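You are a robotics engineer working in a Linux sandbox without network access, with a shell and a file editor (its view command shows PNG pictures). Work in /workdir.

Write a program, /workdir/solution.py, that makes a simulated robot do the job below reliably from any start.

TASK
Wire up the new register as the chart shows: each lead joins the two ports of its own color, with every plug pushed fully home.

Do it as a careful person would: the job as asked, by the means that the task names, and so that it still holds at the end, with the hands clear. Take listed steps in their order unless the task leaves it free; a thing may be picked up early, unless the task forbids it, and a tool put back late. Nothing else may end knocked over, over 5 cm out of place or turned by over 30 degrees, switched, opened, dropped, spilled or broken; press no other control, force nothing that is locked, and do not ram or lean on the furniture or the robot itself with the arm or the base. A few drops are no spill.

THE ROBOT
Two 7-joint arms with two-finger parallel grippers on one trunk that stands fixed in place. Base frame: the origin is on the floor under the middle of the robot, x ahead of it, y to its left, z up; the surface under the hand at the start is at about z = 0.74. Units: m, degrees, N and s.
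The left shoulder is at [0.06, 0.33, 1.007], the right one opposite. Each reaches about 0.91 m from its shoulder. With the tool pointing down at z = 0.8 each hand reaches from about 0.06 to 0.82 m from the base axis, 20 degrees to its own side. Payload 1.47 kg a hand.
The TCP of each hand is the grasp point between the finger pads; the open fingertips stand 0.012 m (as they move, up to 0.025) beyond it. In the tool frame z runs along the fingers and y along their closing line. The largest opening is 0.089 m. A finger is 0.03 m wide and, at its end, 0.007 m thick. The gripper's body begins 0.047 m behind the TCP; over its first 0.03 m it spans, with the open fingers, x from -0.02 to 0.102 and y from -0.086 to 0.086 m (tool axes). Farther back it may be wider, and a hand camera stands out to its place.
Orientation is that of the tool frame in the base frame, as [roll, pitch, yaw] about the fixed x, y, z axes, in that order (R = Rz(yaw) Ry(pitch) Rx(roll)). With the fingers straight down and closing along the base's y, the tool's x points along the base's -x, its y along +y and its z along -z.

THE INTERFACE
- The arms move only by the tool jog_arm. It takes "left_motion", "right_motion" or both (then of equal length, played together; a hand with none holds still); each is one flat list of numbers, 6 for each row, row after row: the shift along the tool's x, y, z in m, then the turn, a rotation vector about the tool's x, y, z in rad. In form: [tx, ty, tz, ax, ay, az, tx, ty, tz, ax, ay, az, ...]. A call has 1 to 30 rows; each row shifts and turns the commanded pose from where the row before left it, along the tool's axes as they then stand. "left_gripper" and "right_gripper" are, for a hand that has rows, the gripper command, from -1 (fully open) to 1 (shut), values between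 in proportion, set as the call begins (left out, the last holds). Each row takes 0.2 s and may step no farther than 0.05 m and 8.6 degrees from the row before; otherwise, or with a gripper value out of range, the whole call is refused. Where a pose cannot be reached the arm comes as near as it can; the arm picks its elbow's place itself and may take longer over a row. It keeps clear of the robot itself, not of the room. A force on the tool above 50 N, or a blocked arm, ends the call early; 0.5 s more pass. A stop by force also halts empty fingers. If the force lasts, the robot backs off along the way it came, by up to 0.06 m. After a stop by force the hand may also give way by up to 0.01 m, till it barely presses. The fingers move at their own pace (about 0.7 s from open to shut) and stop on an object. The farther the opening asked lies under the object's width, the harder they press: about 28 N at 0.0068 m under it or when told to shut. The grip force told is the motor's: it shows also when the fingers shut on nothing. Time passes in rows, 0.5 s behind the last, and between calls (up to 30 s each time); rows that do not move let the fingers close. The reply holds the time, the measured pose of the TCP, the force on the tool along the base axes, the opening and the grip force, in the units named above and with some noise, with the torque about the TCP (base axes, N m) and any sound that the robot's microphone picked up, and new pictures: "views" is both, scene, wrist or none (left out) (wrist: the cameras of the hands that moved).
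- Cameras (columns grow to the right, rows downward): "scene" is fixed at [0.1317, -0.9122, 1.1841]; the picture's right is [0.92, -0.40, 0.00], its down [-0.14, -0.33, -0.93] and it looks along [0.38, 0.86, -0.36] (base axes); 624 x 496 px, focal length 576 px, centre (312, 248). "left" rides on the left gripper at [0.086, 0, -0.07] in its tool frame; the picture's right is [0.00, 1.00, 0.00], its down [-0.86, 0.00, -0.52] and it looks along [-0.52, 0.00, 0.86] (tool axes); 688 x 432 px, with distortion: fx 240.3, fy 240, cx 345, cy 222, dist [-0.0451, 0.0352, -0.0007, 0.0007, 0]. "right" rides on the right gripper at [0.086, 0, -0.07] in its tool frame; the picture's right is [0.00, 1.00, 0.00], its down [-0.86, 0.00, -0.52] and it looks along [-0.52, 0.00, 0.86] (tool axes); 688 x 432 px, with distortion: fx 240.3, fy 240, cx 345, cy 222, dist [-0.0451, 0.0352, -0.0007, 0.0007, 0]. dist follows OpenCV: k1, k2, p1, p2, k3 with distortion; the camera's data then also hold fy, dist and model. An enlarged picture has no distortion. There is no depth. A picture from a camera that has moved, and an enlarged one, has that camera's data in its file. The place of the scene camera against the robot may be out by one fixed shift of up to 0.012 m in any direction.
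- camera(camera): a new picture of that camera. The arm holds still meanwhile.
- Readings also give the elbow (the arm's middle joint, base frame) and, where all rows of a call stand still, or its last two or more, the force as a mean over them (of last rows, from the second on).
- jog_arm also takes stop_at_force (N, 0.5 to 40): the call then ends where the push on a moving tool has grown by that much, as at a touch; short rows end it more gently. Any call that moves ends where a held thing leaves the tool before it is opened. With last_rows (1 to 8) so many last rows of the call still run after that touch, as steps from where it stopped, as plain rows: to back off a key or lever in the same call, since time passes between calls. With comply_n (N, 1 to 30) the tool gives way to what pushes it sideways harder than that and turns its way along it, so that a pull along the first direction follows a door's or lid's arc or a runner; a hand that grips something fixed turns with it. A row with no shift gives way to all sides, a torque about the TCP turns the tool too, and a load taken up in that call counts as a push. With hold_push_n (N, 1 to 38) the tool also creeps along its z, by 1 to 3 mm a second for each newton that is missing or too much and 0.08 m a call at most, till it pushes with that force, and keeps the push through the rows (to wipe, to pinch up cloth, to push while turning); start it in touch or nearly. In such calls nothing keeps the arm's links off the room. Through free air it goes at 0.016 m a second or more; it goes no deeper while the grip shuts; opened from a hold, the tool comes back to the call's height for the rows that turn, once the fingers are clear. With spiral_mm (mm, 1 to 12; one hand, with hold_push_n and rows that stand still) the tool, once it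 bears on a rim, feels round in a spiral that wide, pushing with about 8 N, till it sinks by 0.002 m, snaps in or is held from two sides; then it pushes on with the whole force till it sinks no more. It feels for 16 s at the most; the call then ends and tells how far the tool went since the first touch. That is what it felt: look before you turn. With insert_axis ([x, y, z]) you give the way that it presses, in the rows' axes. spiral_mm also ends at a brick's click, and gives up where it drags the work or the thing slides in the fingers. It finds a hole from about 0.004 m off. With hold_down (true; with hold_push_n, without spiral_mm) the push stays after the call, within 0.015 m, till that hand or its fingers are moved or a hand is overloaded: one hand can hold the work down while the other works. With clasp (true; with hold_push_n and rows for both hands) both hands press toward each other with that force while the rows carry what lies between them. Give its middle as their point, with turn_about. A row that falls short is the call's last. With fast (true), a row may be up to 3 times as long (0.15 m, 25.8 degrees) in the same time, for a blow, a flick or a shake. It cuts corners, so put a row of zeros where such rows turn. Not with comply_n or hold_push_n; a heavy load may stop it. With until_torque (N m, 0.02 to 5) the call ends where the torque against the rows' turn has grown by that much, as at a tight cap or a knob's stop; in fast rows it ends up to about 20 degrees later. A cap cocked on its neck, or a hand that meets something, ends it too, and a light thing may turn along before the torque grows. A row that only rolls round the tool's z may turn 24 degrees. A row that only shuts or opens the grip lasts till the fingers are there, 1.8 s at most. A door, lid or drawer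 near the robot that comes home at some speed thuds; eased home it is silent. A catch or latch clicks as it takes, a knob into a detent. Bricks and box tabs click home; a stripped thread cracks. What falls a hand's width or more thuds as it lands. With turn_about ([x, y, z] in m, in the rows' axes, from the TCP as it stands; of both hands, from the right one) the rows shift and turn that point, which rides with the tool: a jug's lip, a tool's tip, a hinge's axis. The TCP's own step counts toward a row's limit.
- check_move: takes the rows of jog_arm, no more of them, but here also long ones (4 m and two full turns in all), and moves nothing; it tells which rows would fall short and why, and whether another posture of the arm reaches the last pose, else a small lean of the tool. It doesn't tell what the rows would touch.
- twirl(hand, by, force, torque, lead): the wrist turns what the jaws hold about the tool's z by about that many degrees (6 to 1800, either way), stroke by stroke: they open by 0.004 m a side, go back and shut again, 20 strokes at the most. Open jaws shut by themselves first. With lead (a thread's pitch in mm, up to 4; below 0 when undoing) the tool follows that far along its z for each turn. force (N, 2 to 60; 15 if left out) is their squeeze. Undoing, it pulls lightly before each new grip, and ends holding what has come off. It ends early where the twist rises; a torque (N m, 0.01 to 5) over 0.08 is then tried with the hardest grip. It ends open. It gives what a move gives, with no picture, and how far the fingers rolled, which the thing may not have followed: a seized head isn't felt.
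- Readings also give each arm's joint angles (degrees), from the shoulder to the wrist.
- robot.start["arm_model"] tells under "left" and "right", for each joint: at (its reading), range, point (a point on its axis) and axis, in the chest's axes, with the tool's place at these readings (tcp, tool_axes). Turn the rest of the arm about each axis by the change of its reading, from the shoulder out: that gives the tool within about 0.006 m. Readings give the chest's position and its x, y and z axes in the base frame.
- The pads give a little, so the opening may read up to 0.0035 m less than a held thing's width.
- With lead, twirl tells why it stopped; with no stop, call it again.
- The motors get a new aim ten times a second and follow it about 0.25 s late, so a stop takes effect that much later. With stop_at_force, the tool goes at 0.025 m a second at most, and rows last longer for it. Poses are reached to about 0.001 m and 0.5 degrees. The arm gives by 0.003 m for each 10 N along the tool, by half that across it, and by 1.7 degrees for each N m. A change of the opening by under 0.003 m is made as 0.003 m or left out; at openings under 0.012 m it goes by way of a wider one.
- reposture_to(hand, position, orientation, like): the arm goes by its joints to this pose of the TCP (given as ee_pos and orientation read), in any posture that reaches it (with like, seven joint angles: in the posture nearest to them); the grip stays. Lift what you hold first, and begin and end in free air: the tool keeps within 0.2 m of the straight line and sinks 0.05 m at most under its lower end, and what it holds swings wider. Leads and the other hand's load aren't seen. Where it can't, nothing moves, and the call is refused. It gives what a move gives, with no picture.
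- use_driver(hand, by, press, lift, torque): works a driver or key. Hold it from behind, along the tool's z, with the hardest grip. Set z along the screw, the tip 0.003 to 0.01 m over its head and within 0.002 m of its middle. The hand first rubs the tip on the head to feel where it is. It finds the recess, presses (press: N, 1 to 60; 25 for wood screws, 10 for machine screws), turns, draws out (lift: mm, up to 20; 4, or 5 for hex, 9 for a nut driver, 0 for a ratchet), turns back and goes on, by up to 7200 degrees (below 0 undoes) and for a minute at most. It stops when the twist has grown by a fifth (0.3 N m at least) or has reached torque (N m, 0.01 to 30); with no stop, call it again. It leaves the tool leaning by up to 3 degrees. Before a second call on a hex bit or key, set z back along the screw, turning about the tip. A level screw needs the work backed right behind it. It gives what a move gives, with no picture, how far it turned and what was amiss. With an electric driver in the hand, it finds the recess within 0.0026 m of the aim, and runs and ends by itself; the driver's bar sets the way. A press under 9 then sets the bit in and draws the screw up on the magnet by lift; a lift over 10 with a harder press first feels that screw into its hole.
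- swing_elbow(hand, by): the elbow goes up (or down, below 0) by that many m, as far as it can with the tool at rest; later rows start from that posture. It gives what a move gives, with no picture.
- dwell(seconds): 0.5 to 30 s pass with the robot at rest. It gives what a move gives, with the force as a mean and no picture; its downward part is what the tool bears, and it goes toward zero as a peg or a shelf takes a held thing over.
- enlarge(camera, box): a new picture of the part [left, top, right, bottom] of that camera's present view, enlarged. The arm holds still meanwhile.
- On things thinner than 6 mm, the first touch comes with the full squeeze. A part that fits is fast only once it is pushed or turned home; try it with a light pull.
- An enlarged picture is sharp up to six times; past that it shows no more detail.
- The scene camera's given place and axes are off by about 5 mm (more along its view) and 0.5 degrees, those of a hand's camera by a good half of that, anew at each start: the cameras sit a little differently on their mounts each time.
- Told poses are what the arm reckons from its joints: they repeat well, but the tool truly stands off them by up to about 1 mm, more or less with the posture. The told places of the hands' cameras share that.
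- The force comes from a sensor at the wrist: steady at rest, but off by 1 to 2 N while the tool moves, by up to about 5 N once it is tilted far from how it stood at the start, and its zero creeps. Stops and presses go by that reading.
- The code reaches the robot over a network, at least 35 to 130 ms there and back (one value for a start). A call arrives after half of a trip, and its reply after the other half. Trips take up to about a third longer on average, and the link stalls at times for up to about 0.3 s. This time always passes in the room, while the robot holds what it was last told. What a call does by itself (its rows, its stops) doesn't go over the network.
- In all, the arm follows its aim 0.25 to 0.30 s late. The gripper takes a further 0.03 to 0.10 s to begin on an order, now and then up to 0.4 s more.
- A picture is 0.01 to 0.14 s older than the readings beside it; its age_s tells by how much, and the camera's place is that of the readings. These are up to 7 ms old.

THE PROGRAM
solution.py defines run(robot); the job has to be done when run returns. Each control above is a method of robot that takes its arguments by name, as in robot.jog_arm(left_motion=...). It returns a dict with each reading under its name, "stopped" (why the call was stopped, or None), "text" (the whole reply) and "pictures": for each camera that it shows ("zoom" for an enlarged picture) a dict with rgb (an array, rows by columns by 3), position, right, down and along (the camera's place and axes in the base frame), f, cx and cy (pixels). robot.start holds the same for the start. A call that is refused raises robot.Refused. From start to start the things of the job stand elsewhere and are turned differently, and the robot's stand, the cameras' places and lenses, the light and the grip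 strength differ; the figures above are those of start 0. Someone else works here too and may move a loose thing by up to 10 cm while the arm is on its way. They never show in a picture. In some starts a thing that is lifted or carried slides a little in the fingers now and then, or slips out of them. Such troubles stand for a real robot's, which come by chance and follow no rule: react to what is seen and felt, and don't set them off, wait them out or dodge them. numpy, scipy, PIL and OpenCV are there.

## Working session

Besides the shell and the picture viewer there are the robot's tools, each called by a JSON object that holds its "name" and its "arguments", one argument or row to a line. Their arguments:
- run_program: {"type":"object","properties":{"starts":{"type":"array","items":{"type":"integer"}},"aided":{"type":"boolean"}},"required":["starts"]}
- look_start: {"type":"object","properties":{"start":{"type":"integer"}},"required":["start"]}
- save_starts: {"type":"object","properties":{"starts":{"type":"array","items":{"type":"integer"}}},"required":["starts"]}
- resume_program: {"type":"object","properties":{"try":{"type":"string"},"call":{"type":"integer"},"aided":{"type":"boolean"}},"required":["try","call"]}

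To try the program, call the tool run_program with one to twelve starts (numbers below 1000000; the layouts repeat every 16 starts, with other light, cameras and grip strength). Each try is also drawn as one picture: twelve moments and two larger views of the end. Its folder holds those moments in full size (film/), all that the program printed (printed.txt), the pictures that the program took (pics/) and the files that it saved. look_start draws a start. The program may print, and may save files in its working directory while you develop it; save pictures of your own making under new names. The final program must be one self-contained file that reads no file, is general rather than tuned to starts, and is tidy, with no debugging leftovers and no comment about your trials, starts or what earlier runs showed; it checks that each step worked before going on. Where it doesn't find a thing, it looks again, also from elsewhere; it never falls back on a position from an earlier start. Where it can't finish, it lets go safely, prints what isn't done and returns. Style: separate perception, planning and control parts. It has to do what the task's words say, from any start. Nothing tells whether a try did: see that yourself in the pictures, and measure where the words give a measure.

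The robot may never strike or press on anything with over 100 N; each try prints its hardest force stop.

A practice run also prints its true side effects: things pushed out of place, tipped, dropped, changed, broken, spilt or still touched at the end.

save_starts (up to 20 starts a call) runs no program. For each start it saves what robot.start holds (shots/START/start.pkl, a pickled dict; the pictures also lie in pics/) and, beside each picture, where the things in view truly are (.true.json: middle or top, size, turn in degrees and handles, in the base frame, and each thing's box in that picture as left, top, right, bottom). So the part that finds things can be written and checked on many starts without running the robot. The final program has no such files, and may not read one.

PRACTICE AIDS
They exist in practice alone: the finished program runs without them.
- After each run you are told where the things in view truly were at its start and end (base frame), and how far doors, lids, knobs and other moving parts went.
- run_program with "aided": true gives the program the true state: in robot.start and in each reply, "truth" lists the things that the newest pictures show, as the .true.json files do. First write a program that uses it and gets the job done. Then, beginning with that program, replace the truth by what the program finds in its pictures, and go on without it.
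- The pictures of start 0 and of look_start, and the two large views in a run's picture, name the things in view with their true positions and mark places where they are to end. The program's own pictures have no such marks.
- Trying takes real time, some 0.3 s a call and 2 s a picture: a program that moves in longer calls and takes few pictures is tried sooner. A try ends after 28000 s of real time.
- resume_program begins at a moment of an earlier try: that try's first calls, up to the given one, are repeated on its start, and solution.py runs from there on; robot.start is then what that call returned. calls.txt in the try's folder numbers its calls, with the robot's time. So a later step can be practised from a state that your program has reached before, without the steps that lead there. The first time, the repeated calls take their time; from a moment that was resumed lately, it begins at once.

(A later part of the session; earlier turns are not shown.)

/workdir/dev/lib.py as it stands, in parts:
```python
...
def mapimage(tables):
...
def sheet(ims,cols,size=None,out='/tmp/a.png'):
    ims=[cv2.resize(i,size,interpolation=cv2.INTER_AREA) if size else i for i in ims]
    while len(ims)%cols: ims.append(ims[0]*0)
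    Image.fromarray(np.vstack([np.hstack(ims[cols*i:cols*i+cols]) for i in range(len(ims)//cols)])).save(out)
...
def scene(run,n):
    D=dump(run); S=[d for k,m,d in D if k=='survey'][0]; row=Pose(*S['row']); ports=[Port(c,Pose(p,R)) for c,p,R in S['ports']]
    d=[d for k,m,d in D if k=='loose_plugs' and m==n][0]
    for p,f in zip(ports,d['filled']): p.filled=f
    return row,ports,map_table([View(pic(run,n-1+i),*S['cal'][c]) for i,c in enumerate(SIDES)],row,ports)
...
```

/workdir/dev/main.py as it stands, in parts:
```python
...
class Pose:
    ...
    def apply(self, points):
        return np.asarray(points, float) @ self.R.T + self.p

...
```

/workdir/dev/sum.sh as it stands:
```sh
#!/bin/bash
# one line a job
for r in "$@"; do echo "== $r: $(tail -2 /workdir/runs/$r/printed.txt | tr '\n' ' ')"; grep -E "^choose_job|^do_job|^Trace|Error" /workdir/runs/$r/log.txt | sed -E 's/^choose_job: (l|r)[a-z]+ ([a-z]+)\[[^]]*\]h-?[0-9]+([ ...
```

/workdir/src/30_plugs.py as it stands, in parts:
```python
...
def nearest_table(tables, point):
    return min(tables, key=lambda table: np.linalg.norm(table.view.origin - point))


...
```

```bash
cd /workdir && dev/sum.sh 026_start4 026_start11 026_start13 026_start1 026_start3 026_start8 026_start12; cat dev/build.sh; ls dev
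```

```text
== 026_start4: Not done: the blue lead(s). clock 919.8 calls 475 
r.yellow; l.white; r.red; r.green; r.white; r.red; r.yellow; l.green; r.orange:body1.20>Tow; l.orange:C0.44>Plu!there is no room for the f; l.orange:C0.52>Plu; l.orange; r.blue:C0.65>Plu!it was held back on the wa; l.blue:body1.43>Tow!it was held back on the wa; l.blue:body0.00>Tow!the fingers did not get a ; l.blue:C0.36>Plu; l.blue:body0.00>Tow!it was held back on the wa; l.blue:C0.36>Plu; l.blue:body0.00>Tow!it was held back on the wa; 
== 026_start11: Not done: the blue lead(s). clock 735.9 calls 452 
r.yellow; l.white; r.red; r.green; r.white; r.red; l.yellow; l.green; r.orange:body0.00>Tow; l.orange:C0.36>Plu!there is no room for the f; l.orange:C1.08>Plu!a finger came down on some; l.orange:C0.36>Plu!there is no room for the f; l.orange:C0.54>Plu!a finger came down on some; l.orange:C2.03>Plu!a finger came down on some; l.orange:C0.36>Plu!there is no room for the f; l.orange:C0.56>Plu!a finger came down on some; l.orange:C0.44>Plu; l.orange; l.blue:body0.68>Tow!it slipped out of the fing; 
== 026_start13: Not done: the blue lead(s). clock 931.1 calls 547 
r.yellow; l.red; l.green; l.white; r.white; l.yellow; r.red; l.green; r.orange:body0.33>Tow; r.orange; r.blue:C0.64>Plu; l.blue:body1.32>Tow!the plug did not go in; l.blue:body0.00>Tow!the plug lies on its side; l.blueSIDE:body0.00>Plu; l.blue:C0.44>Plu; l.blue:C0.36>Plu; l.blue:body0.02>Tow!the plug lies on its side; l.blueSIDE:body0.02>Plu; l.blue:body0.00>Tow!the plug lies on its side; 
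== 026_start1: All leads are plugged in. clock 927.3 calls 503 
r.yellow; l.white; r.red; l.green; r.white; r.red; r.yellow; r.orange:body0.09>Tow; l.orange:C0.36>Plu; l.orange; r.blue:C0.36>Plu; r.green:C0.76>Plu; l.green:C0.64>Plu; r.green; l.blue:body0.00>Tow; r.blue!the fingers did not get a ; l.blue:C0.54>Plu; r.blue; 
== 026_start3: All leads are plugged in. clock 794.4 calls 436 
r.yellow; r.red; r.green; l.white; r.green; r.white; r.red; r.yellow; r.blue:body0.00>Plu; l.blue:body0.00>Tow; r.blue:C0.36>Plu; r.blue; l.orange:C1.28>Plu; r.orange:body0.07>Tow; r.orange; 
== 026_start8: All leads are plugged in. clock 771.1 calls 429 
r.yellow; r.red; r.green; l.white; r.white; r.red; r.yellow; l.green; l.blue:body0.07>Tow; l.blue:C0.36>Plu; r.blue; r.orange:body1.37>Tow; l.orange:C0.52>Plu; l.orange; 
== 026_start12: All leads are plugged in. clock 845.6 calls 475 
r.yellow; l.white; r.red; r.green; r.white; l.yellow; l.green; r.red; r.orange:body0.00>Tow; l.orange:C0.44>Plu; l.orange; r.blue:C0.46>Plu!a finger came down on some; r.blue:C0.64>Plu; l.blue:body0.61>Tow; l.blue:C0.36>Plu; r.blue; 
#!/bin/bash
# build.sh [clean] [extra file]
cd /workdir
if [ "$1" = clean ]; then cat src/*.py > solution.py; else cat src/*.py dev/debug.py $1 > solution.py; fi
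python -c "import solution" && rm -rf __pycache__ && wc -l solution.py
base.py
build.sh
debug.py
ed.py
geo.py
lib.py
main.py
mont.py
ov.py
res.py
show.sh
sum.sh
```

```bash
cd /workdir && cat dev/debug.py dev/ov.py dev/res.py /tmp/v.py; python dev/ov.py 4 0.37 026_start9:8:14
```

```text
# ======================= DEBUG WRAPPER (development only) =======================
import pickle, time, traceback
def LOG(*a):
    with open('log.txt', 'a') as f: print(*a, file=f)
def _r(v, n=1, k=1): return np.round(np.asarray(v, float) * k, n).tolist()
def _ps(p): return 'None' if p is None else f"{_r(p.p, 1, 1000)} {_r(Rotation.from_matrix(p.R).as_euler('xyz', degrees=True))}"
class _Robot:
    def __init__(s, r): s.r, s.start, s.Refused, s.n, s.clock = r, r.start, r.Refused, 0, 0
    def __getattr__(s, name):
        def call(**kw):
            t0 = time.time()
            try: out = getattr(s.r, name)(**kw)
            except s.r.Refused as e:
                LOG('   REFUSED', name, e); raise
            s.n += 1; s.clock = out.get('clock', s.clock)
            opts = {k: (round(v, 3) if isinstance(v, float) else v) for k, v in kw.items() if 'motion' not in k}
            if name == 'check_move': LOG(f'   #{s.n} check', out['text'][:170].replace('\n', ' | '), f'{time.time()-t0:.1f}s')
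            elif name in ('camera', 'enlarge'): LOG(f'   #{s.n} {name}', opts, [p['rgb'].shape for p in out['pictures'].values()])
            else:
                sides = [c for c in SIDES if c + '_motion' in kw or kw.get('hand') == c] or list(SIDES)
                rows = len(kw.get(sides[0] + '_motion', [])) // 6
                LOG(f'   #{s.n} t{s.clock} {name[:3]}{rows}', *(f"{c[0].upper()} {_r(out[c+'_ee_pos'],1,1000)} {_r(out[c+'_orientation'])} F{_r(out[c+'_wrist_force'])} w{out[c+'_gripper_width']*1000:.1f}" + (f" q{_r(out[c+'_joint angles'],0)}" if rows != 1 else '') for c in sides), opts or '', out.get('heard', ''), out['stopped'] or '')
            return out
        return call
_DUMP = []
def _trace(name, show, dump=None):
    f = globals()[name]
    def g(*a, **k):
        t0 = time.process_time()
        try: out = f(*a, **k)
        except Setback as e:
            LOG(f'{name}: SETBACK {e}'); raise
        LOG(f'{name}:', show(out, *a), f'({time.process_time()-t0:.1f}s)')
        if dump: _DUMP.append(('easy' if name == 'look_over_table' else name, _R.n, dump(out, *a))); pickle.dump(_DUMP, open('dump.pkl', 'wb'))
        return out
    globals()[name] = g
def _pp(p): return (p.pose.p, p.pose.R)
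def _pl(p): return f"{p.colour}{_r(p.pose.p[:2],0,1000)}h{p.pose.yaw:.0f}{'SIDE' if p.on_side else ''}{'HIDDEN' if p.is_hidden else ''}"
def _job(j): return 'None' if j is None else f"{j.side} {_pl(j.plug)} {'CABLE' if j.grip.is_on_cable else 'body'}{_r(j.grip.spot.p[:2],0,1000)} t{j.grip.tilt:.0f}{' rev' if j.grip.is_reversed else ''} c{j.grip.cost:.2f} -> {type(j).__name__} {_r(j.target.p[:2],0,1000)}h{j.target.yaw:.0f} turns {j.reaching_turn:.0f} {j.carrying_turn:.0f} cost {j.cost:.2f}"
_trace('camera_shift', lambda o, *a: None if o is None else _r(o, 1, 1000))
_trace('survey', lambda o, a: None if o is None else (_ps(o[1]), [(p.colour, _r(p.pose.p[:2], 1, 1000)) for p in o[0]]),
       lambda o, a: dict(row=(o[1].p, o[1].R), ports=[(p.colour, *_pp(p)) for p in o[0]], cal={c: (m.shift, m.gains) for c, m in a.arm.items()}))
_trace('loose_plugs', lambda o, t, ports: ' '.join(map(_pl, o)) + ' filled ' + ' '.join(f'{p.colour[0]}{int(p.filled)}{int(holds_plug(t, p))}' for p in ports if p.filled or holds_plug(t, p)),
       lambda o, t, ports: dict(filled=[p.filled for p in ports], plugs=[(p.colour, *_pp(p), p.on_side, p.cable) for p in o]))
choose_job = Planner.choose; _trace('choose_job', lambda o, *a: _job(o)); Planner.choose = choose_job
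_trace('look_at_grip', lambda o, arm, row, ports, j: _pl(o.plug) + f' obs {obstruction(o.plug, o.grip):.2f} moved ' + _ps(j.grip.spot.inverse() @ o.grip.spot))
_trace('take_hold', lambda o, arm, j: f'w {arm.width} z {arm.pose.p[2]} ' + _ps(o))
_trace('measure_held_plug', lambda o, v, c, e: _ps(o and e.inverse() @ o), lambda o, v, c, e: dict(colour=c, expected=(e.p, e.R), out=o and (o.p, o.R)))
_trace('measure_port', lambda o, v, p, g: _ps(o and p.pose.inverse() @ o) + ' at ' + _ps(o), lambda o, v, p, g: dict(colour=p.colour, port=_pp(p), out=o and (o.p, o.R)))
_trace('push_home', lambda o, arm, port, held, *a: f'{o} {port.colour} tip {_r(tip_in_port(arm, port, held)[0], 1, 1000)}')
_trace('look_over_table', lambda o, *a: '', lambda o, arms, *a: {c: m.easy_posture for c, m in arms.arm.items()})
_trace('do_job', lambda o, *a: 'OK')
_run = run
def run(robot):
    global _R
    _R = _Robot(robot)
    try: _run(_R)
    except Exception:
        LOG(traceback.format_exc()); print(traceback.format_exc()[-600:])
    print('clock', _R.clock, 'calls', _R.n)
import sys; sys.path.insert(0,'/workdir/dev')
from lib import *
ims=[]
for a in sys.argv[3:]:
    run,*sl=a.split(':'); o=overviews(run,float(sys.argv[2]))
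    ims+=o[int(sl[0]):int(sl[1])] if sl else o
sheet(ims,int(sys.argv[1]))
"""res.py run call [extra.py] : builds solution.py so that it goes on from that call of an earlier try."""
import sys, pickle, base64, subprocess, numpy as np
run, call = sys.argv[1], int(sys.argv[2])
D = pickle.load(open(f'/workdir/runs/{run}/dump.pkl', 'rb'))
S = [d for k, n, d in D if k == 'survey'][0]
filled = [d for k, n, d in D if k == 'loose_plugs' and n <= call + 3][-1]['filled']
st = pickle.load(open('/workdir/shots/0/start.pkl', 'rb'))
st = {k: v for k, v in st.items() if k not in ('text', 'truth')}
st['pictures'] = {c: {k: v for k, v in p.items() if k != 'rgb'} for c, p in st['pictures'].items()}
easy = ([d for k, n, d in D if k == 'easy'] or [{}])[0]
blob = base64.b64encode(pickle.dumps((S, filled, st, easy))).decode()
open('/tmp/resume.py', 'w').write(f'''
import base64
def _resume(robot):
    S, filled, st, easy = pickle.loads(base64.b64decode("{blob}"))
    for p in st['pictures'].values(): p['rgb'] = np.zeros((432, 688, 3), 'u1')
    now, robot.start = robot.start, st
    arms = Arms(robot); arms.readings = robot.dwell(seconds=0.5)
    for c, m in arms.arm.items(): m.shift, m.gains = S['cal'][c]; m.easy_posture = easy.get(c)
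    row = Pose(*S['row']); ports = [Port(c, Pose(p, R), f) for (c, p, R), f in zip(S['ports'], filled)]
    _DUMP.append(('survey', 0, S)); _DUMP.append(('easy', 0, easy))
    return arms, row, ports
def _run(robot):
    arms, row, ports = _resume(robot)
    wire_up(arms, row, ports)
    print('open ports', [p.colour for p in ports if not p.filled])
''' + (open(sys.argv[3]).read() if len(sys.argv) > 3 else ''))
subprocess.run(['/workdir/dev/build.sh', '/tmp/resume.py'])
import sys; sys.path.insert(0,'/workdir/dev')
from lib import *
run=sys.argv[1]; cols=int(sys.argv[2]); ns=[int(a) for a in sys.argv[3:]]
ims=[label(np.ascontiguousarray(cv2.resize(pic(run,n)['rgb'],(516,324))),f'#{n}') for n in ns]
sheet(ims,cols)
```

```bash
cd /workdir && cat src/30_plugs.py
```

```text
# ----------------------------------------------------------------------------
# Perception: plugs and cables
# ----------------------------------------------------------------------------

def body_corners(section, inset=0.0):
    halves = np.array([HALF_BODY, section[0] / 2, section[1] / 2]) - inset
    return np.array(list(itertools.product((-1, 1), repeat=3))) * halves


def body_outline(view, pose, section):
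    """The silhouette of a plug's rounded body from this view, but for where its collar hides it."""
    corners = body_corners(section, BODY_ROUNDING)
    hull = corners[cv2.convexHull(view.project(pose.apply(corners)).astype(np.float32), returnPoints=False).ravel()]
    sides = list(zip(hull, np.roll(hull, -1, axis=0)))
    outline = Outline([(start, end, (0, 0, 0)) for start, end in sides], BODY_ROUNDING, spacing=0.0007)
    behind = np.linspace(-HALF_BODY, -HALF_BODY - 2 * COLLAR, 30)[:, None] * X
    collar = view.project(pose.apply(behind))
    distance = np.linalg.norm(outline.pixels(view, pose)[0][:, None] - collar, axis=2).min(1)
    return outline.part(distance > 0.0043 * view.focal[0] / view.depth(pose.p))


class TableMap:
    """One view laid out on the table, a millimetre a cell, with the places of each colour."""

    CELL = 0.001
    LEVEL = 0.005
    OVERHANG = 0.045

    def __init__(self, view, row, ports):
        self.view = view
        depth, half_length = TABLE_DEPTH + self.OVERHANG, TABLE_HALF_LENGTH - 0.005
        self.frame = row @ Pose(np.array([-depth, -half_length, self.LEVEL]))
        cells = grid(np.arange(0, depth, self.CELL), np.arange(0, 2 * half_length, self.CELL))
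        pixels = view.project(self.frame.apply(cells))
        rgb = sample(view.rgb, pixels)
        brightness = rgb.mean(2)
        self.seen = view.shows(pixels)
        self.grey = np.median(brightness[self.seen]) if self.seen.any() else 1.0
        self.seen &= rgb.max(2) > 0.45 * self.grey
        plain = self.seen & (np.ptp(rgb, axis=2) < 0.2 * brightness)
        filled = np.where(plain, np.maximum(brightness, 0.85 * self.grey), self.grey)
        grey = cv2.medianBlur(np.clip(filled, 1, 255).astype(np.uint8), 61).astype(np.float32)
        self.masks = {colour: mask * self.seen for colour, mask in colour_masks(rgb, grey).items()}
        self.masks["white"][:round(self.OVERHANG / self.CELL) + 2] = 0  # the floor
        self.masks["white"][-14:] = 0  # the devices' shiny feet
        self.range = np.linalg.norm(self.frame.apply(cells) - view.origin, axis=2) + ~self.seen
        self.row, self.seated = row, [port for port in ports if port.filled]
        self.loose = np.ones(self.seen.shape, bool)
        for port in self.seated:
            self.loose &= ~self.body_mask(port.seat, (FLAT.width, SQUARE.height), 0.005)

    def clutter(self):
        return np.max(list(self.masks.values()), axis=0)

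    def others(self):
        """For each colour, the places of all the others."""
        return {colour: np.max([self.masks[name] for name in SHAPES if name != colour], axis=0) for colour in SHAPES}

    def cells(self, points):
        """The map's (column, row) where the view shows these points."""
        rays = points - self.view.origin
        reach = (self.frame.p[2] - self.view.origin[2]) / rays[..., 2:]
        return self.frame.local(self.view.origin + reach * rays)[..., 1::-1] / self.CELL

    def body_mask(self, pose, section, margin):
        """The cells that a plug's body, grown by a margin, covers in the view."""
        corners = self.cells(pose.apply(body_corners(section, -margin))).round().astype(np.int32)
        return cv2.fillConvexPoly(np.zeros(self.seen.shape, np.uint8), cv2.convexHull(corners), 1) > 0

    def at(self, layer, points):
        cells = self.cells(points)
        return ndimage.map_coordinates(layer, [cells[..., 1], cells[..., 0]], order=0)

    def overhung(self, points, colour):
        """The share of these points that other leads pass over, on their way down from their ports."""
        depth = -self.row.local(points)[..., :1]
        raised = points * (1, 1, 0) + (PORT_Z - (PORT_Z - TABLE_Z) * ramp(depth, 0.04, 0.14)) * Z
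        layers = [self.at(self.masks[port.colour], raised) for port in self.seated if port.colour != colour]
        return np.mean((np.max(layers, axis=0) > 0.5) & (depth[..., 0] < 0.125)) if layers else 0.0

    def place_of(self, cell):
        return self.frame.apply(np.r_[cell, 0] * self.CELL)


def map_table(views, row, ports):
    """The maps of two views, each filled in where the other one sees much better."""
    tables = [TableMap(view, row, ports) for view in views]
    for table, other in zip(tables, tables[::-1]):
        for colour, mask in table.masks.items():
            np.copyto(mask, other.masks[colour], where=other.range < table.range - 0.12)
    return tables


def nearest_table(tables, point):
    return min(tables, key=lambda table: np.linalg.norm(table.view.origin - point))


def plug_template(width, heading):
    """Weights for a plug's own colour, 2 mm a cell: for it on the body and the tail, against it all round."""
    cells = Pose(np.zeros(3), turn("z", heading)).local(grid(*[(np.arange(86) - 42.5) * TableMap.CELL] * 2))
    along, across = cells[..., 0], np.abs(cells[..., 1])
    body = (np.abs(along) < HALF_BODY - 0.001) & (across < width / 2 - 0.001)
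    tail = (along < -HALF_BODY - 0.003) & (along > -0.040) & (across < 0.0022)
    nose = (along > HALF_BODY + 0.006) & (along < 0.040) & (across < 0.004)
    flank = (np.abs(along) < HALF_BODY + 0.012) & (across > width / 2 + 0.002) & (across < width / 2 + 0.008)
    shoulder = (np.abs(np.abs(along) - HALF_BODY - 0.007) < 0.004) & (across > 0.005) & (across < width / 2 + 0.002)
    inside = body / body.sum() + 0.5 * tail / tail.sum()
    outside = 0.4 * nose / nose.sum() + 0.6 * flank / flank.sum() + 0.5 * shoulder / shoulder.sum()
    return 4 * halved(inside), 4 * halved(outside)


def halved(layer):
    return cv2.resize(layer.astype(np.float32), None, fx=0.5, fy=0.5, interpolation=cv2.INTER_AREA)


HEADINGS = np.arange(0, 360, 8)
TEMPLATES = {shape: [plug_template(shape.width, heading) for heading in HEADINGS] for shape in (FLAT, SQUARE, BARREL)}


def match_plug(table, colour, own, allowed, cell):
    """The score and the pose of the best fit of a plug near this cell of the map."""
    search, reach = 16, 16 + 43
    window = tuple(slice(index, index + 2 * reach) for index in cell)
    own, allowed = (halved(np.pad(layer, reach)[window]) for layer in (own, allowed))
    scores = np.array([cv2.matchTemplate(allowed, inside, cv2.TM_CCORR) - cv2.matchTemplate(own, outside, cv2.TM_CCORR)
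                       for inside, outside in TEMPLATES[SHAPES[colour]]])
    k, *shift = np.unravel_index(np.argmax(scores), scores.shape)
    return scores.max(), Pose(table.place_of(cell + 2 * np.array(shift) - search - 0.5), table.frame.turned(HEADINGS[k]).R)


def plug_candidates(table, colour):
    """Scores and rough poses of what looks like a loose plug of this colour, even if a cable crosses it."""
    own = table.masks[colour] * table.loose
    allowed = np.maximum(own, 0.6 * table.others[colour])
    thick = cv2.GaussianBlur(own, (0, 0), 4.0)
    peaks = np.argwhere((thick == cv2.dilate(thick, np.ones((21, 21)))) & (thick > 0.62))
    peaks = sorted(peaks, key=lambda cell: -thick[tuple(cell)])
    spots = [cell for k, cell in enumerate(peaks) if all(np.linalg.norm(cell - other) > 8 for other in peaks[:k])]
    return [match_plug(table, colour, own, allowed, cell) for cell in spots[:10]]


def refine_plug(table, colour, rough):
    """Fits the body's silhouette, lying flat and lying on its side. Returns the better plug, or None."""
    view, shade = table.view, colour_shade(table.view, colour)
    scale = view.focal[0] / view.depth(rough.p)
    fits = []
    for on_side in (False,) if SHAPES[colour].is_round else (False, True):
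        section = Plug(colour, rough, on_side).section
        rest = rough.at_height(TABLE_Z + section[1] / 2)
        rest = Pose(view.on_plane(view.project(rough.p), rest.p, Z)[0], rough.R)

        def place(values):
            return rest @ Pose(np.r_[values[:2], 0], turn("z", values[2]))

        outline = body_outline(view, rest, section)
        reaches = np.maximum(np.array([0.004, 0.002, 0.001]) * scale, 2)
        values, _ = fit_outline(view, shade, outline, place, (0.004, 0.004, 8), reaches)
        offsets, _ = edge_offsets(shade, *outline.pixels(view, place(values)), reaches[1])
        misfit = np.mean(np.minimum(np.abs(offsets) / scale, 0.002)) + 0.0002 * on_side
        fits.append((misfit, Plug(colour, place(values), on_side, table)))
    misfit, plug = min(fits, key=lambda fit: fit[0])
    return plug if misfit < 0.0014 else None


def find_plugs(tables, colour, wanted):
    """At most so many loose plugs of one colour: the surest ones, each from the nearest view."""
    sightings = [(score - np.linalg.norm(pose.p - table.view.origin), pose, table)
                 for table in tables for score, pose in plug_candidates(table, colour) if score > 0.9]
    plugs = []
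    for _, pose, table in sorted(sightings, key=lambda sighting: -sighting[0]):
        if len(plugs) < wanted and all(lie_apart(pose, table, plug) for plug in plugs):
            plug = refine_plug(table, colour, pose)
            if plug:
                plug.cable = trace_cable(table, colour, plug.pose.ahead(-HALF_BODY - COLLAR))
                plugs.append(plug)
    return plugs


def lie_apart(pose, table, plug):
    """Whether a sighting is another plug than this one. Two views put the same plug a little apart."""
    along, across, _ = np.abs(plug.pose.local(pose.p))
    return along > 0.024 or across > (0.011 if table is plug.table else 0.016)


CABLE_STEP = 0.006


def trace_cable(table, colour, start):
    """Follows a cable backward from a pose on it, also under other cables. Points are CABLE_STEP apart."""
    allowed = np.maximum(table.masks[colour], 0.4 * table.others[colour])
    points, heading = [start.at_height(TABLE_Z + CABLE / 2).p], start.yaw + 180
    bends, last_seen = np.arange(-40, 41, 4), 1
    while len(points) < min(LEAD_LENGTH / CABLE_STEP, last_seen + 8):
        angles = np.radians(heading + bends)
        ways = np.c_[np.cos(angles), np.sin(angles), np.zeros(len(angles))]
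        probes = points[-1] + ways[:, None] * np.linspace(0.003, 0.014, 8)[:, None]
        scores = table.at(allowed, probes).mean(1)
        best = np.argmax(ndimage.gaussian_filter1d(scores, 1.2) - 0.15 * (bends / 40) ** 2)
        if scores[best] < 0.25:
            break
        heading += bends[best]
        points.append(points[-1] + CABLE_STEP * ways[best])
        if table.at(table.masks[colour], points[-1][None])[0] > 0.3:
            last_seen = len(points)
    return centred(table, colour, np.array(points[:last_seen]))


def centred(table, colour, cable):
    """The traced points, each moved across to the cable's middle."""
    if len(cable) < 3:
        return cable
    normals = np.cross(Z, np.gradient(cable, axis=0))
    normals /= np.linalg.norm(normals, axis=1, keepdims=True)
    offsets = np.linspace(-0.006, 0.006, 13)
    weights = table.at(table.masks[colour], cable[:, None] + normals[:, None] * offsets[:, None])
    return cable + normals * (weights @ offsets / (weights.sum(1) + 0.5))[:, None]


def sag(cable, index, span):
    """From a point of a cable to the middle of the chord that reaches so many points to either side."""
    return (cable[index - span] + cable[index + span]) / 2 - cable[index]


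def bend_index(cable):
    """Where a traced cable bends most about its middle; if no bend shows, where its middle would be."""
    sags = {index: np.linalg.norm(sag(cable, index, 5)) for index in range(26, min(len(cable) - 5, 52))}
    return max((index for index in sags if sags[index] > 0.009), key=sags.get, default=40)


def bend_of(plug):
    """The bend of a plug's lead, or the nearest point to it that shows."""
    return plug.cable[min(bend_index(plug.cable), len(plug.cable) - 1)]


def covered_length(plug):
    """How much of a plug's cable lies under other leads."""
    steps = np.arange(0, len(plug.cable) - 1, 0.125)
    points = np.stack([np.interp(steps, np.arange(len(plug.cable)), column) for column in plug.cable.T], 1)
    table = plug.table
    is_covered = table.at(table.others[plug.colour], points) > table.at(table.masks[plug.colour], points) + 0.3
    return is_covered.sum() * CABLE_STEP / 8


def cable_pose(cable, index):
    """The pose on a traced cable at one of its points, heading for its first."""
    return Pose(cable[index], turn("z", azimuth(cable[max(index - 2, 0)] - cable[index + 2])))


def cable_through(table, colour, place):
    """The pose on a straight piece of cable that runs through this place, or None."""
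    piece = grid(np.linspace(-0.015, 0.015, 16), (-0.0012, 0, 0.0012))
    poses = [Pose(place, turn("z", degrees)) for degrees in range(0, 180, 4)]
    scores = table.at(table.masks[colour], np.array([pose.apply(piece) for pose in poses])).mean((1, 2))
    return poses[np.argmax(scores)] if scores.max() > 0.6 else None


def piece_shift(table, colour, piece):
    """The least shift that puts these points of a cable onto it as this map shows it, or None."""
    shifts = grid(*[np.arange(-0.03, 0.0301, 0.001)] * 2).reshape(-1, 3)
    matches = table.at(cv2.GaussianBlur(table.masks[colour], (0, 0), 1.5), shifts[:, None] + piece).mean(1)
    best = np.argmax(matches - 6 * np.linalg.norm(shifts, axis=1))
    return shifts[best] if matches[best] > 0.4 else None


def hidden_plugs(tables, colour, known):
    """Plugs at those ends of the longest piece of a lead's cable that lie at none of the known points."""
    traces = [(np.zeros((0, 3)), None)]
    for table in tables:
        cells = np.argwhere(ndimage.binary_erosion(table.masks[colour] * table.loose > 0.6))
        for cell in cells[::len(cells) // 5 + 1]:
            seed = cable_through(table, colour, table.place_of(cell))
            if seed:
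                halves = trace_cable(table, colour, seed), trace_cable(table, colour, seed.turned(180))
                traces.append((np.vstack([halves[0][::-1], halves[1][1:]]), table))
    cable, table = max(traces, key=lambda trace: len(trace[0]))
    ends = [Plug(colour, cable_pose(way, 4).ahead(0.026), False, table, way[4:], True)
            for way in (cable, cable[::-1]) if len(cable) > 15]
    gaps = [min((np.linalg.norm((end.pose.p - point)[:2]) for point in known), default=1) for end in ends]
    return [ends[k] for k in np.argsort(gaps)[::-1] if gaps[k] > 0.04]


def loose_plugs(tables, ports):
    """The plugs that are still to be plugged in."""
    plugs = []
    for colour in SHAPES:
        own = [port for port in ports if port.colour == colour]
        wanted = sum(not port.filled for port in own)
        found = find_plugs(tables, colour, wanted) if wanted else []
        if wanted and not found:
            found = hidden_plugs(tables, colour, [port.seat.p for port in own if port.filled])[:wanted]
        plugs += found
    return plugs


def holds_plug(tables, port):
    """Whether the nearest view shows a plug of the port's colour in it."""
    table = nearest_table(tables, port.pose.p)
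    back = grid(np.linspace(-0.013, -0.003, 6), np.linspace(-0.003, 0.003, 4), SHAPES[port.colour].height / 2)
    rgb = sample(table.view.rgb, table.view.project(port.seat.apply(back)))
    return colour_masks(rgb, table.grey)[port.colour].mean() > 0.3


def measure_held_plug(view, colour, expected):
    """The pose of the plug between the fingers, which may have slid from the expected one; or None."""
    shape, shade = SHAPES[colour], colour_shade(view, colour)

    def place(values):
        along, across, widening, lengthening = values
        return expected @ Pose(np.array([along, across, 0]), np.diag([1 + lengthening, 1 + widening, 1]))

    outline, ends = (body_outline(view, expected, (shape.width, shape.height)) for _ in range(2))
    ends.part(np.abs(ends.tangents[:, 1]) > 0.7)
    ends.part(np.abs(ends.points[:, 1]) > 0.003)
    trials = [(along, 0, 0, 0) for along in np.arange(-0.009, 0.0091, 0.0005)]
    start = best_placement(view, shade, ends, place, trials, 3)
    values, found = fit_outline(view, shade, outline, place, (0.004, 0.0005, 0.05, 0.01), (4, 3, 2), start)
    return place(values * (1, 1, 0, 0)) if found.mean() > 0.4 else None
```

View /tmp/a.png

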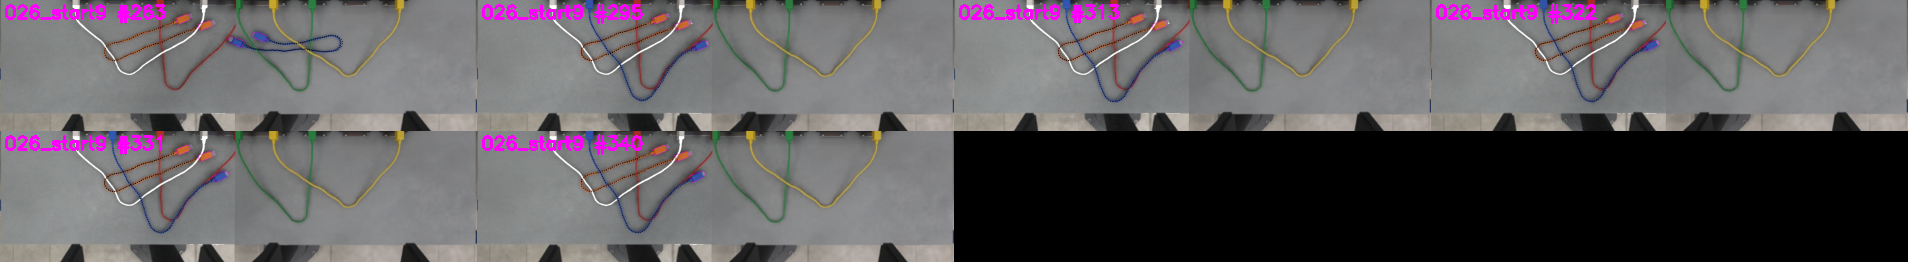

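```bash
cd /workdir && awk '/^choose_job/{n++} n>=10 && n<=12' runs/026_start9/log.txt | grep -v ' check ' | cut -c1-230 | head -60; cat dev/lib.py | head -90
```

```text
choose_job: left blue[476.0, -57.0]h-69 CABLE[446.0, -3.0] t0 rev c0.44 -> PlugMove [461.0, -87.0]h-69 turns -48 0 cost 0.01 (0.1s)
   #300 t528.5 jog12 L [445.0, -3.8, 828.3] [-180.0, 0.2, -48.0] F[-0.3, 0.4, -0.5] w18.4 q[-12.0, 32.0, 58.0, 116.0, -35.0, 51.0, 17.0] R [319.8, -500.1, 1006.6] [-179.8, -0.2, 0.0] F[-0.5, -0.1, 0.6] w88.4 q[1.0, -38.0, -28.0, 1
   #301 enlarge {'camera': 'left', 'box': [264, 133, 424, 267]} [(433, 688, 3)]
look_at_grip: blue[476.0, -57.0]h-69 obs 1.96 moved [-0.8, 2.1, 0.0] [0.0, 0.0, 0.0] (0.2s)
   #302 t529.6 jog1 L [447.0, -0.6, 798.2] [-179.9, 0.0, -47.8] F[-0.2, 0.1, -0.5] w18.4   
   #303 t531.9 jog1 L [447.5, -1.2, 765.0] [-179.9, 0.0, -47.8] F[0.2, 0.3, 0.0] w18.4 {'stop_at_force': 4.0}  stopped in row 1 (left hand): the force on the tool changed by as much as was asked; the commanded pose now lies on the
   #304 t533.1 jog2 L [447.5, -1.2, 765.0] [-179.9, 0.0, -47.8] F[0.0, 0.3, -0.6] w3.6 q[-6.0, 38.0, 49.0, 117.0, -42.0, 44.0, 21.0] {'left_gripper': 1.0}  
take_hold: w 0.0036 z 0.765 [59.8, 13.8, 18.0] [180.0, 0.0, 20.8] (0.0s)
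   #305 t535.0 jog4 L [441.0, 7.0, 775.5] [-179.8, -0.7, -47.5] F[2.9, -1.7, -0.1] w3.6 q[-9.0, 35.0, 51.0, 120.0, -41.0, 43.0, 21.0] {'stop_at_force': 6.0}  stopped in row 2 (left hand): the force on the tool changed by as much a
   #306 t535.8 jog1 L [441.3, 6.9, 775.1] [-179.9, -0.5, -47.5] F[2.7, -1.7, 0.1] w3.6 {'stop_at_force': 6.0}  
   #307 t536.6 jog1 L [441.7, 6.6, 770.3] [-179.9, -0.6, -47.5] F[3.5, -2.1, 0.2] w3.6 {'stop_at_force': 4.0}  
   #308 t538.8 jog2 L [442.6, 5.7, 771.0] [-179.9, -0.7, -47.5] F[0.0, 0.2, -0.3] w27.6 q[-8.0, 36.0, 50.0, 120.0, -41.0, 43.0, 21.0] {'left_gripper': 0.371}  
   #309 t540.8 jog1 L [439.5, 7.5, 803.3] [180.0, -0.2, -47.5] F[0.1, 0.0, -0.7] w27.6 {'stop_at_force': 12.0}  
   #310 t550.2 jog6 L [440.0, 7.5, 1019.6] [180.0, -0.2, -47.5] F[-0.1, 0.6, -0.4] w27.6 q[-29.0, 13.0, 76.0, 104.0, -13.0, 73.0, 2.0] {'stop_at_force': 4.0}  
do_job: SETBACK it was held back on the way
   #311 t553.9 jog12 L [402.3, 171.3, 1009.1] [-180.0, -16.2, 0.0] F[0.1, 0.3, -0.7] w88.8 q[-27.0, -46.0, 45.0, 141.0, 31.0, 61.0, 0.0] R [402.9, -368.6, 1008.9] [-180.0, -15.8, 0.0] F[-0.3, -0.4, 0.8] w88.4 q[8.0, -40.0, -13.0, 
   #312 camera {'camera': 'left'} [(432, 688, 3)]
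   #313 camera {'camera': 'right'} [(432, 688, 3)]
look_over_table:  (0.4s)
loose_plugs: blue[476.0, -48.0]h-65 orange[548.0, 53.0]h-68 orange[531.0, -7.0]h-71 filled w11 y11 y11 w11 g11 g11 r11 r11 b11 (0.4s)
choose_job: left blue[476.0, -48.0]h-65 CABLE[437.0, 14.0] t0 rev c0.52 -> PlugMove [461.0, -78.0]h-65 turns -45 0 cost 0.01 (0.1s)
   #318 t558.1 jog12 L [435.1, 12.5, 828.6] [179.7, 0.5, -45.4] F[-0.2, 0.3, -0.8] w17.6 q[-13.0, 27.0, 56.0, 120.0, -30.0, 48.0, 16.0] R [320.0, -500.1, 1006.5] [-180.0, -0.3, 0.1] F[-0.5, -0.3, 0.5] w88.4 q[0.0, -38.0, -26.0, 14
   #319 enlarge {'camera': 'left', 'box': [261, 132, 420, 267]} [(433, 688, 3)]
look_at_grip: blue[476.0, -48.0]h-65 obs 5.15 moved [-0.7, 2.1, 0.0] [0.0, 0.0, 0.0] (0.3s)
do_job: SETBACK there is no room for the fingers
   #320 t561.5 jog12 L [399.9, 173.1, 1008.2] [179.6, -16.5, 0.7] F[0.1, 0.4, -0.7] w88.4 q[-24.0, -45.0, 43.0, 142.0, 30.0, 60.0, 2.0] R [403.0, -368.9, 1009.0] [179.9, -15.7, 0.1] F[-0.5, -0.3, 0.7] w88.4 q[8.0, -40.0, -13.0, 14
   #321 camera {'camera': 'left'} [(432, 688, 3)]
   #322 camera {'camera': 'right'} [(432, 688, 3)]
look_over_table:  (0.5s)
loose_plugs: blue[476.0, -48.0]h-65 orange[548.0, 53.0]h-68 orange[531.0, -7.0]h-71 filled w11 y11 y11 w11 g11 g11 r11 r11 b11 (0.5s)
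choose_job: left blue[476.0, -48.0]h-65 CABLE[424.0, 27.0] t0 rev c0.64 -> PlugMove [461.0, -78.0]h-65 turns -47 0 cost 0.01 (0.1s)
   #327 t566.0 jog12 L [423.4, 26.7, 828.0] [180.0, 0.4, -47.0] F[-0.2, 0.2, -0.4] w17.2 q[-17.0, 24.0, 59.0, 125.0, -29.0, 47.0, 14.0] R [320.3, -500.6, 1006.6] [-179.7, -0.4, 0.2] F[-0.6, -0.4, 0.8] w88.4 q[0.0, -38.0, -27.0, 14
   #328 enlarge {'camera': 'left', 'box': [264, 132, 424, 267]} [(433, 688, 3)]
look_at_grip: blue[476.0, -48.0]h-65 obs 5.50 moved [-0.0, 1.4, 0.0] [0.0, 0.0, 0.0] (0.2s)
do_job: SETBACK there is no room for the fingers
   #329 t569.5 jog12 L [401.8, 172.7, 1008.8] [179.6, -16.1, 0.1] F[-0.1, 0.3, -0.8] w88.8 q[-28.0, -47.0, 45.0, 141.0, 33.0, 61.0, -1.0] R [402.9, -368.4, 1008.3] [179.9, -15.8, 0.0] F[-0.4, -0.3, 0.6] w88.4 q[8.0, -40.0, -13.0, 
   #330 camera {'camera': 'left'} [(432, 688, 3)]
   #331 camera {'camera': 'right'} [(432, 688, 3)]
look_over_table:  (0.4s)
loose_plugs: blue[476.0, -48.0]h-64 orange[547.0, 53.0]h-68 orange[531.0, -7.0]h-71 filled w11 y11 y11 w11 g11 g11 r11 r11 b11 (0.4s)
import glob, pickle, json, time, sys, types
_src=''.join(open(f).read() for f in sorted(glob.glob('/workdir/src/*.py')))
open('/workdir/dev/main.py','w').write(_src)
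sys.path.insert(0,'/workdir/dev')
from main import *
import main
from PIL import Image
def toolpose(st,side): return Pose(np.array(st[side+'_ee_pos']),Rotation.from_euler('xyz',st[side+'_orientation'],degrees=True).as_matrix())
def loadpic(run,name):
    p=json.load(open(f'{run}/pics/{name}.json'))
    p={k:(np.array(v) if isinstance(v,list) else v) for k,v in p.items()}
    p['rgb']=np.array(Image.open(f'{run}/pics/{name}.png').convert('RGB'))
    return p
def mapimage(tables):
    ims=[]
    for t in tables:
        cells=grid(*[np.arange(n)*t.CELL for n in t.seen.shape])
        P=t.frame.apply(cells); ims.append((sample(t.view.rgb,t.view.project(P)),np.linalg.norm(P-t.view.origin,axis=2)+10*~t.view.shows(t.view.project(P)),t.masks['white']))
    k=np.argmin([i[1] for i in ims],0)
    im=np.choose(k[...,None],[i[0] for i in ims]); w=np.choose(k,[i[2] for i in ims])
    im=np.clip(im*130/np.median(im),0,255); im[w>0.5]=(255,255,255)
    return np.ascontiguousarray(im.astype('u1'))
def drawplugs(im,t,plugs):
    for p in plugs:
        c=lambda P:(t.frame.local(P)[...,1::-1]/t.CELL).round().astype(np.int32)
        w=p.section[0]/2
        cv2.polylines(im,[c(p.pose.apply([[-.016,-w,0],[.016,-w,0],[.028,0,0],[.016,w,0],[-.016,w,0]]))],True,(0,255,255) if p.on_side else (255,0,255),1)
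        if p.cable is not None:
            for q in c(p.cable): cv2.circle(im,tuple(q),1,(0,0,0),-1)
    return im
import re, os
def picnames(run):
    """my call number -> picture name"""
    ns=[int(m.group(1)) for m in re.finditer(r'#(\d+) (camera|enlarge)',open(f'/workdir/runs/{run}/log.txt').read())]
    fs=sorted((os.path.basename(f)[:-4] for f in glob.glob(f'/workdir/runs/{run}/pics/*.png') if not os.path.basename(f).startswith('000')),key=lambda n:int(n.split('_')[0]))
    return dict(zip(ns,fs))
def pic(run,n): return loadpic(f'/workdir/runs/{run}',picnames(run)[n])
def dump(run): return pickle.load(open(f'/workdir/runs/{run}/dump.pkl','rb'))
def sheet(ims,cols,size=None,out='/tmp/a.png'):
    ims=[cv2.resize(i,size,interpolation=cv2.INTER_AREA) if size else i for i in ims]
    while len(ims)%cols: ims.append(ims[0]*0)
    Image.fromarray(np.vstack([np.hstack(ims[cols*i:cols*i+cols]) for i in range(len(ims)//cols)])).save(out)
def label(im,t): cv2.putText(im,t,(4,18),0,0.6,(255,0,255),2); return im
def overviews(run,scale=0.6):
    D=dump(run); S=[d for k,n,d in D if k=='survey'][0]; row=Pose(*S['row']); ports=[Port(c,Pose(p,R)) for c,p,R in S['ports']]
    ims=[]
    for k,n,d in D:
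        if k=='loose_plugs':
            T=[TableMap(View(pic(run,n-1+i),*S['cal'][c]),row,ports) for i,c in enumerate(SIDES)]
            pl=[Plug(c,Pose(p,R),o,cable=cb) for c,p,R,o,cb in d['plugs']]
            im=np.ascontiguousarray(drawplugs(mapimage(T),T[0],pl)[::-1,::-1])
            ims.append(label(cv2.resize(im,None,fx=scale,fy=scale,interpolation=cv2.INTER_AREA),f'{run} #{n}'))
    return ims
def scene(run,n):
    D=dump(run); S=[d for k,m,d in D if k=='survey'][0]; row=Pose(*S['row']); ports=[Port(c,Pose(p,R)) for c,p,R in S['ports']]
    d=[d for k,m,d in D if k=='loose_plugs' and m==n][0]
    for p,f in zip(ports,d['filled']): p.filled=f
    return row,ports,map_table([View(pic(run,n-1+i),*S['cal'][c]) for i,c in enumerate(SIDES)],row,ports)
def rounds(run): return [m for k,m,d in dump(run) if k=='loose_plugs']
def pl(p): return f"{p.colour}{(p.pose.p[:2]*1000).round().astype(int).tolist()}h{p.pose.yaw:.0f}{'SIDE'*p.on_side}{'HIDDEN'*p.is_hidden}"
def jb(j): return 'None' if j is None else f"{j.side} {pl(j.plug)} {'CABLE' if j.grip.is_on_cable else 'body'}{(j.grip.spot.p[:2]*1000).round()} t{j.grip.tilt:.0f}{' rev'*j.grip.is_reversed} c{j.grip.cost:.2f} -> {type(j).__name__} {(j.target.p[:2]*1000).round()}h{j.target.yaw:.0f} turns {j.reaching_turn:.0f} {j.carrying_turn:.0f} cost {j.cost:.2f}"
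```

```bash
cd /workdir && cat > /tmp/m1.py <<'E'
import sys; sys.path.insert(0,'/workdir/dev')
from lib import *
run=sys.argv[1]; n=int(sys.argv[2]); y0,y1=[int(a) for a in sys.argv[3:5]]
row,ports,T=scene(run,n)
im=mapimage(T)
C={'red':(255,0,0),'orange':(255,140,0),'yellow':(255,255,0),'green':(0,200,0),'blue':(0,80,255),'white':(255,255,255)}
t=nearest_table(T,row.apply([-0.15,(y0+y1)/2000,0]))
m=np.zeros(im.shape)
for c in C: m+=t.masks[c][...,None]*C[c]
m=np.clip(m,0,255).astype('u1')
sl=np.s_[::-1,645+y0:645+y1]
a=[np.ascontiguousarray(x[sl][:,::-1]) for x in (im,m)]
sheet([cv2.resize(x,None,fx=2,fy=2) for x in a],2,out='/tmp/b.png')
E
python /tmp/m1.py 026_start9 313 -50 400; python /tmp/v.py 026_start9 3 301 319 328; sed -n 1,200p src/10_camera.py | grep -n "def colour_masks" -A25
```

```text
(no output)
```

View /tmp/b.png

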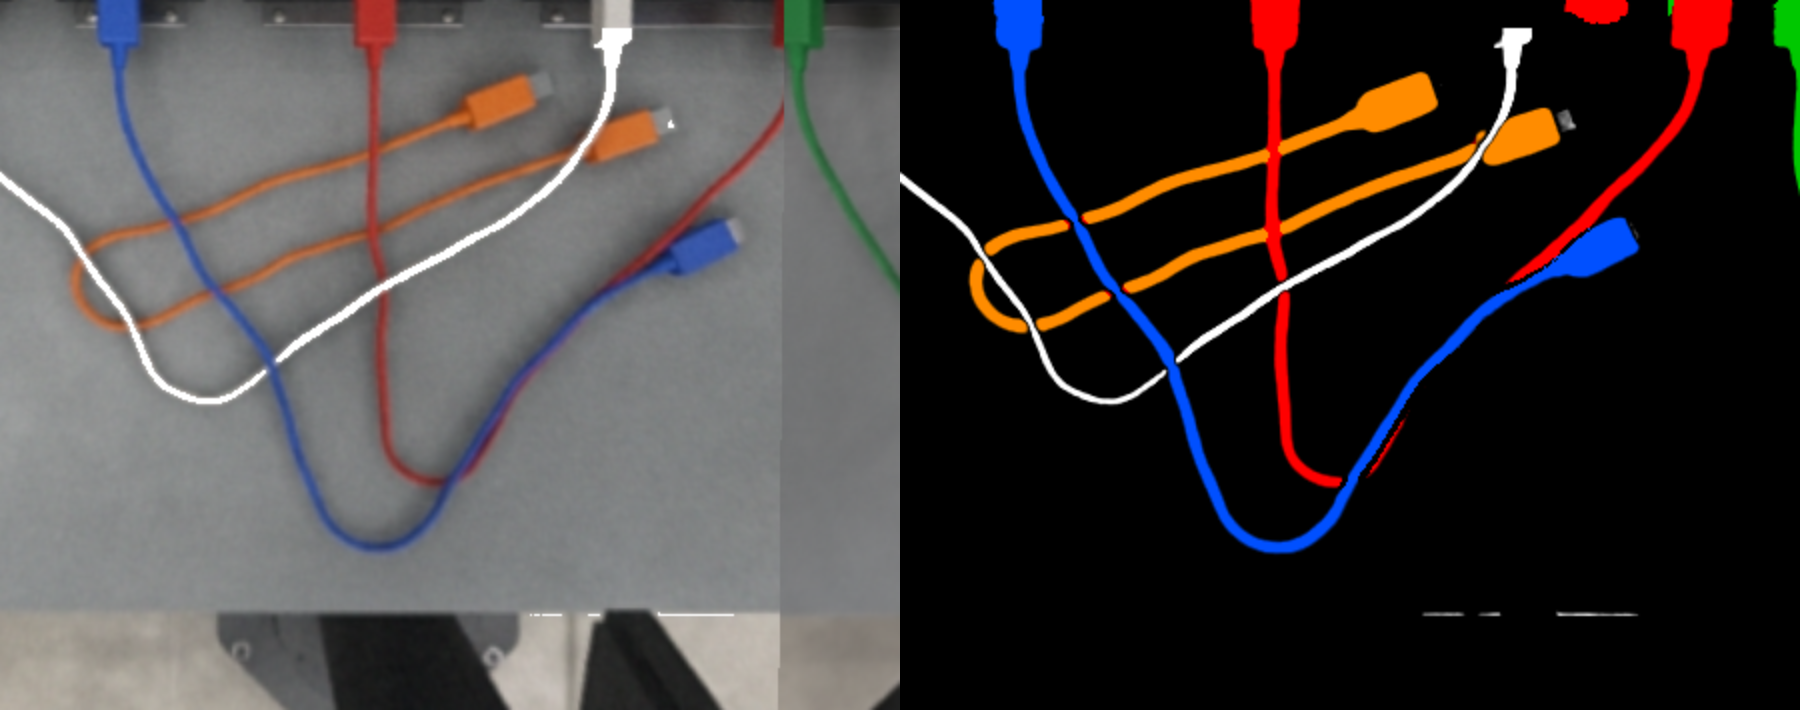

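View /tmp/a.png

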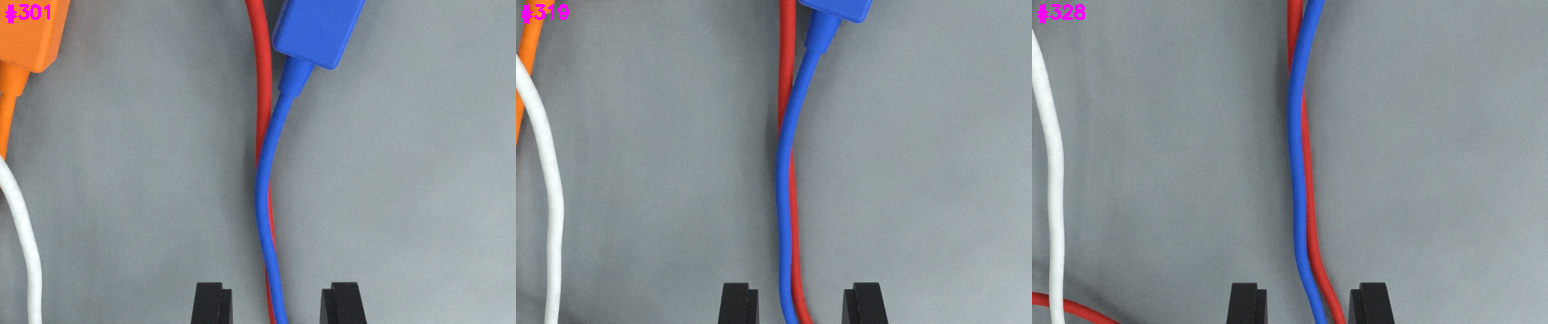

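```bash
cd /workdir && python dev/ov.py 3 0.5 026_start4:11:20
```

```text
(no output)
```

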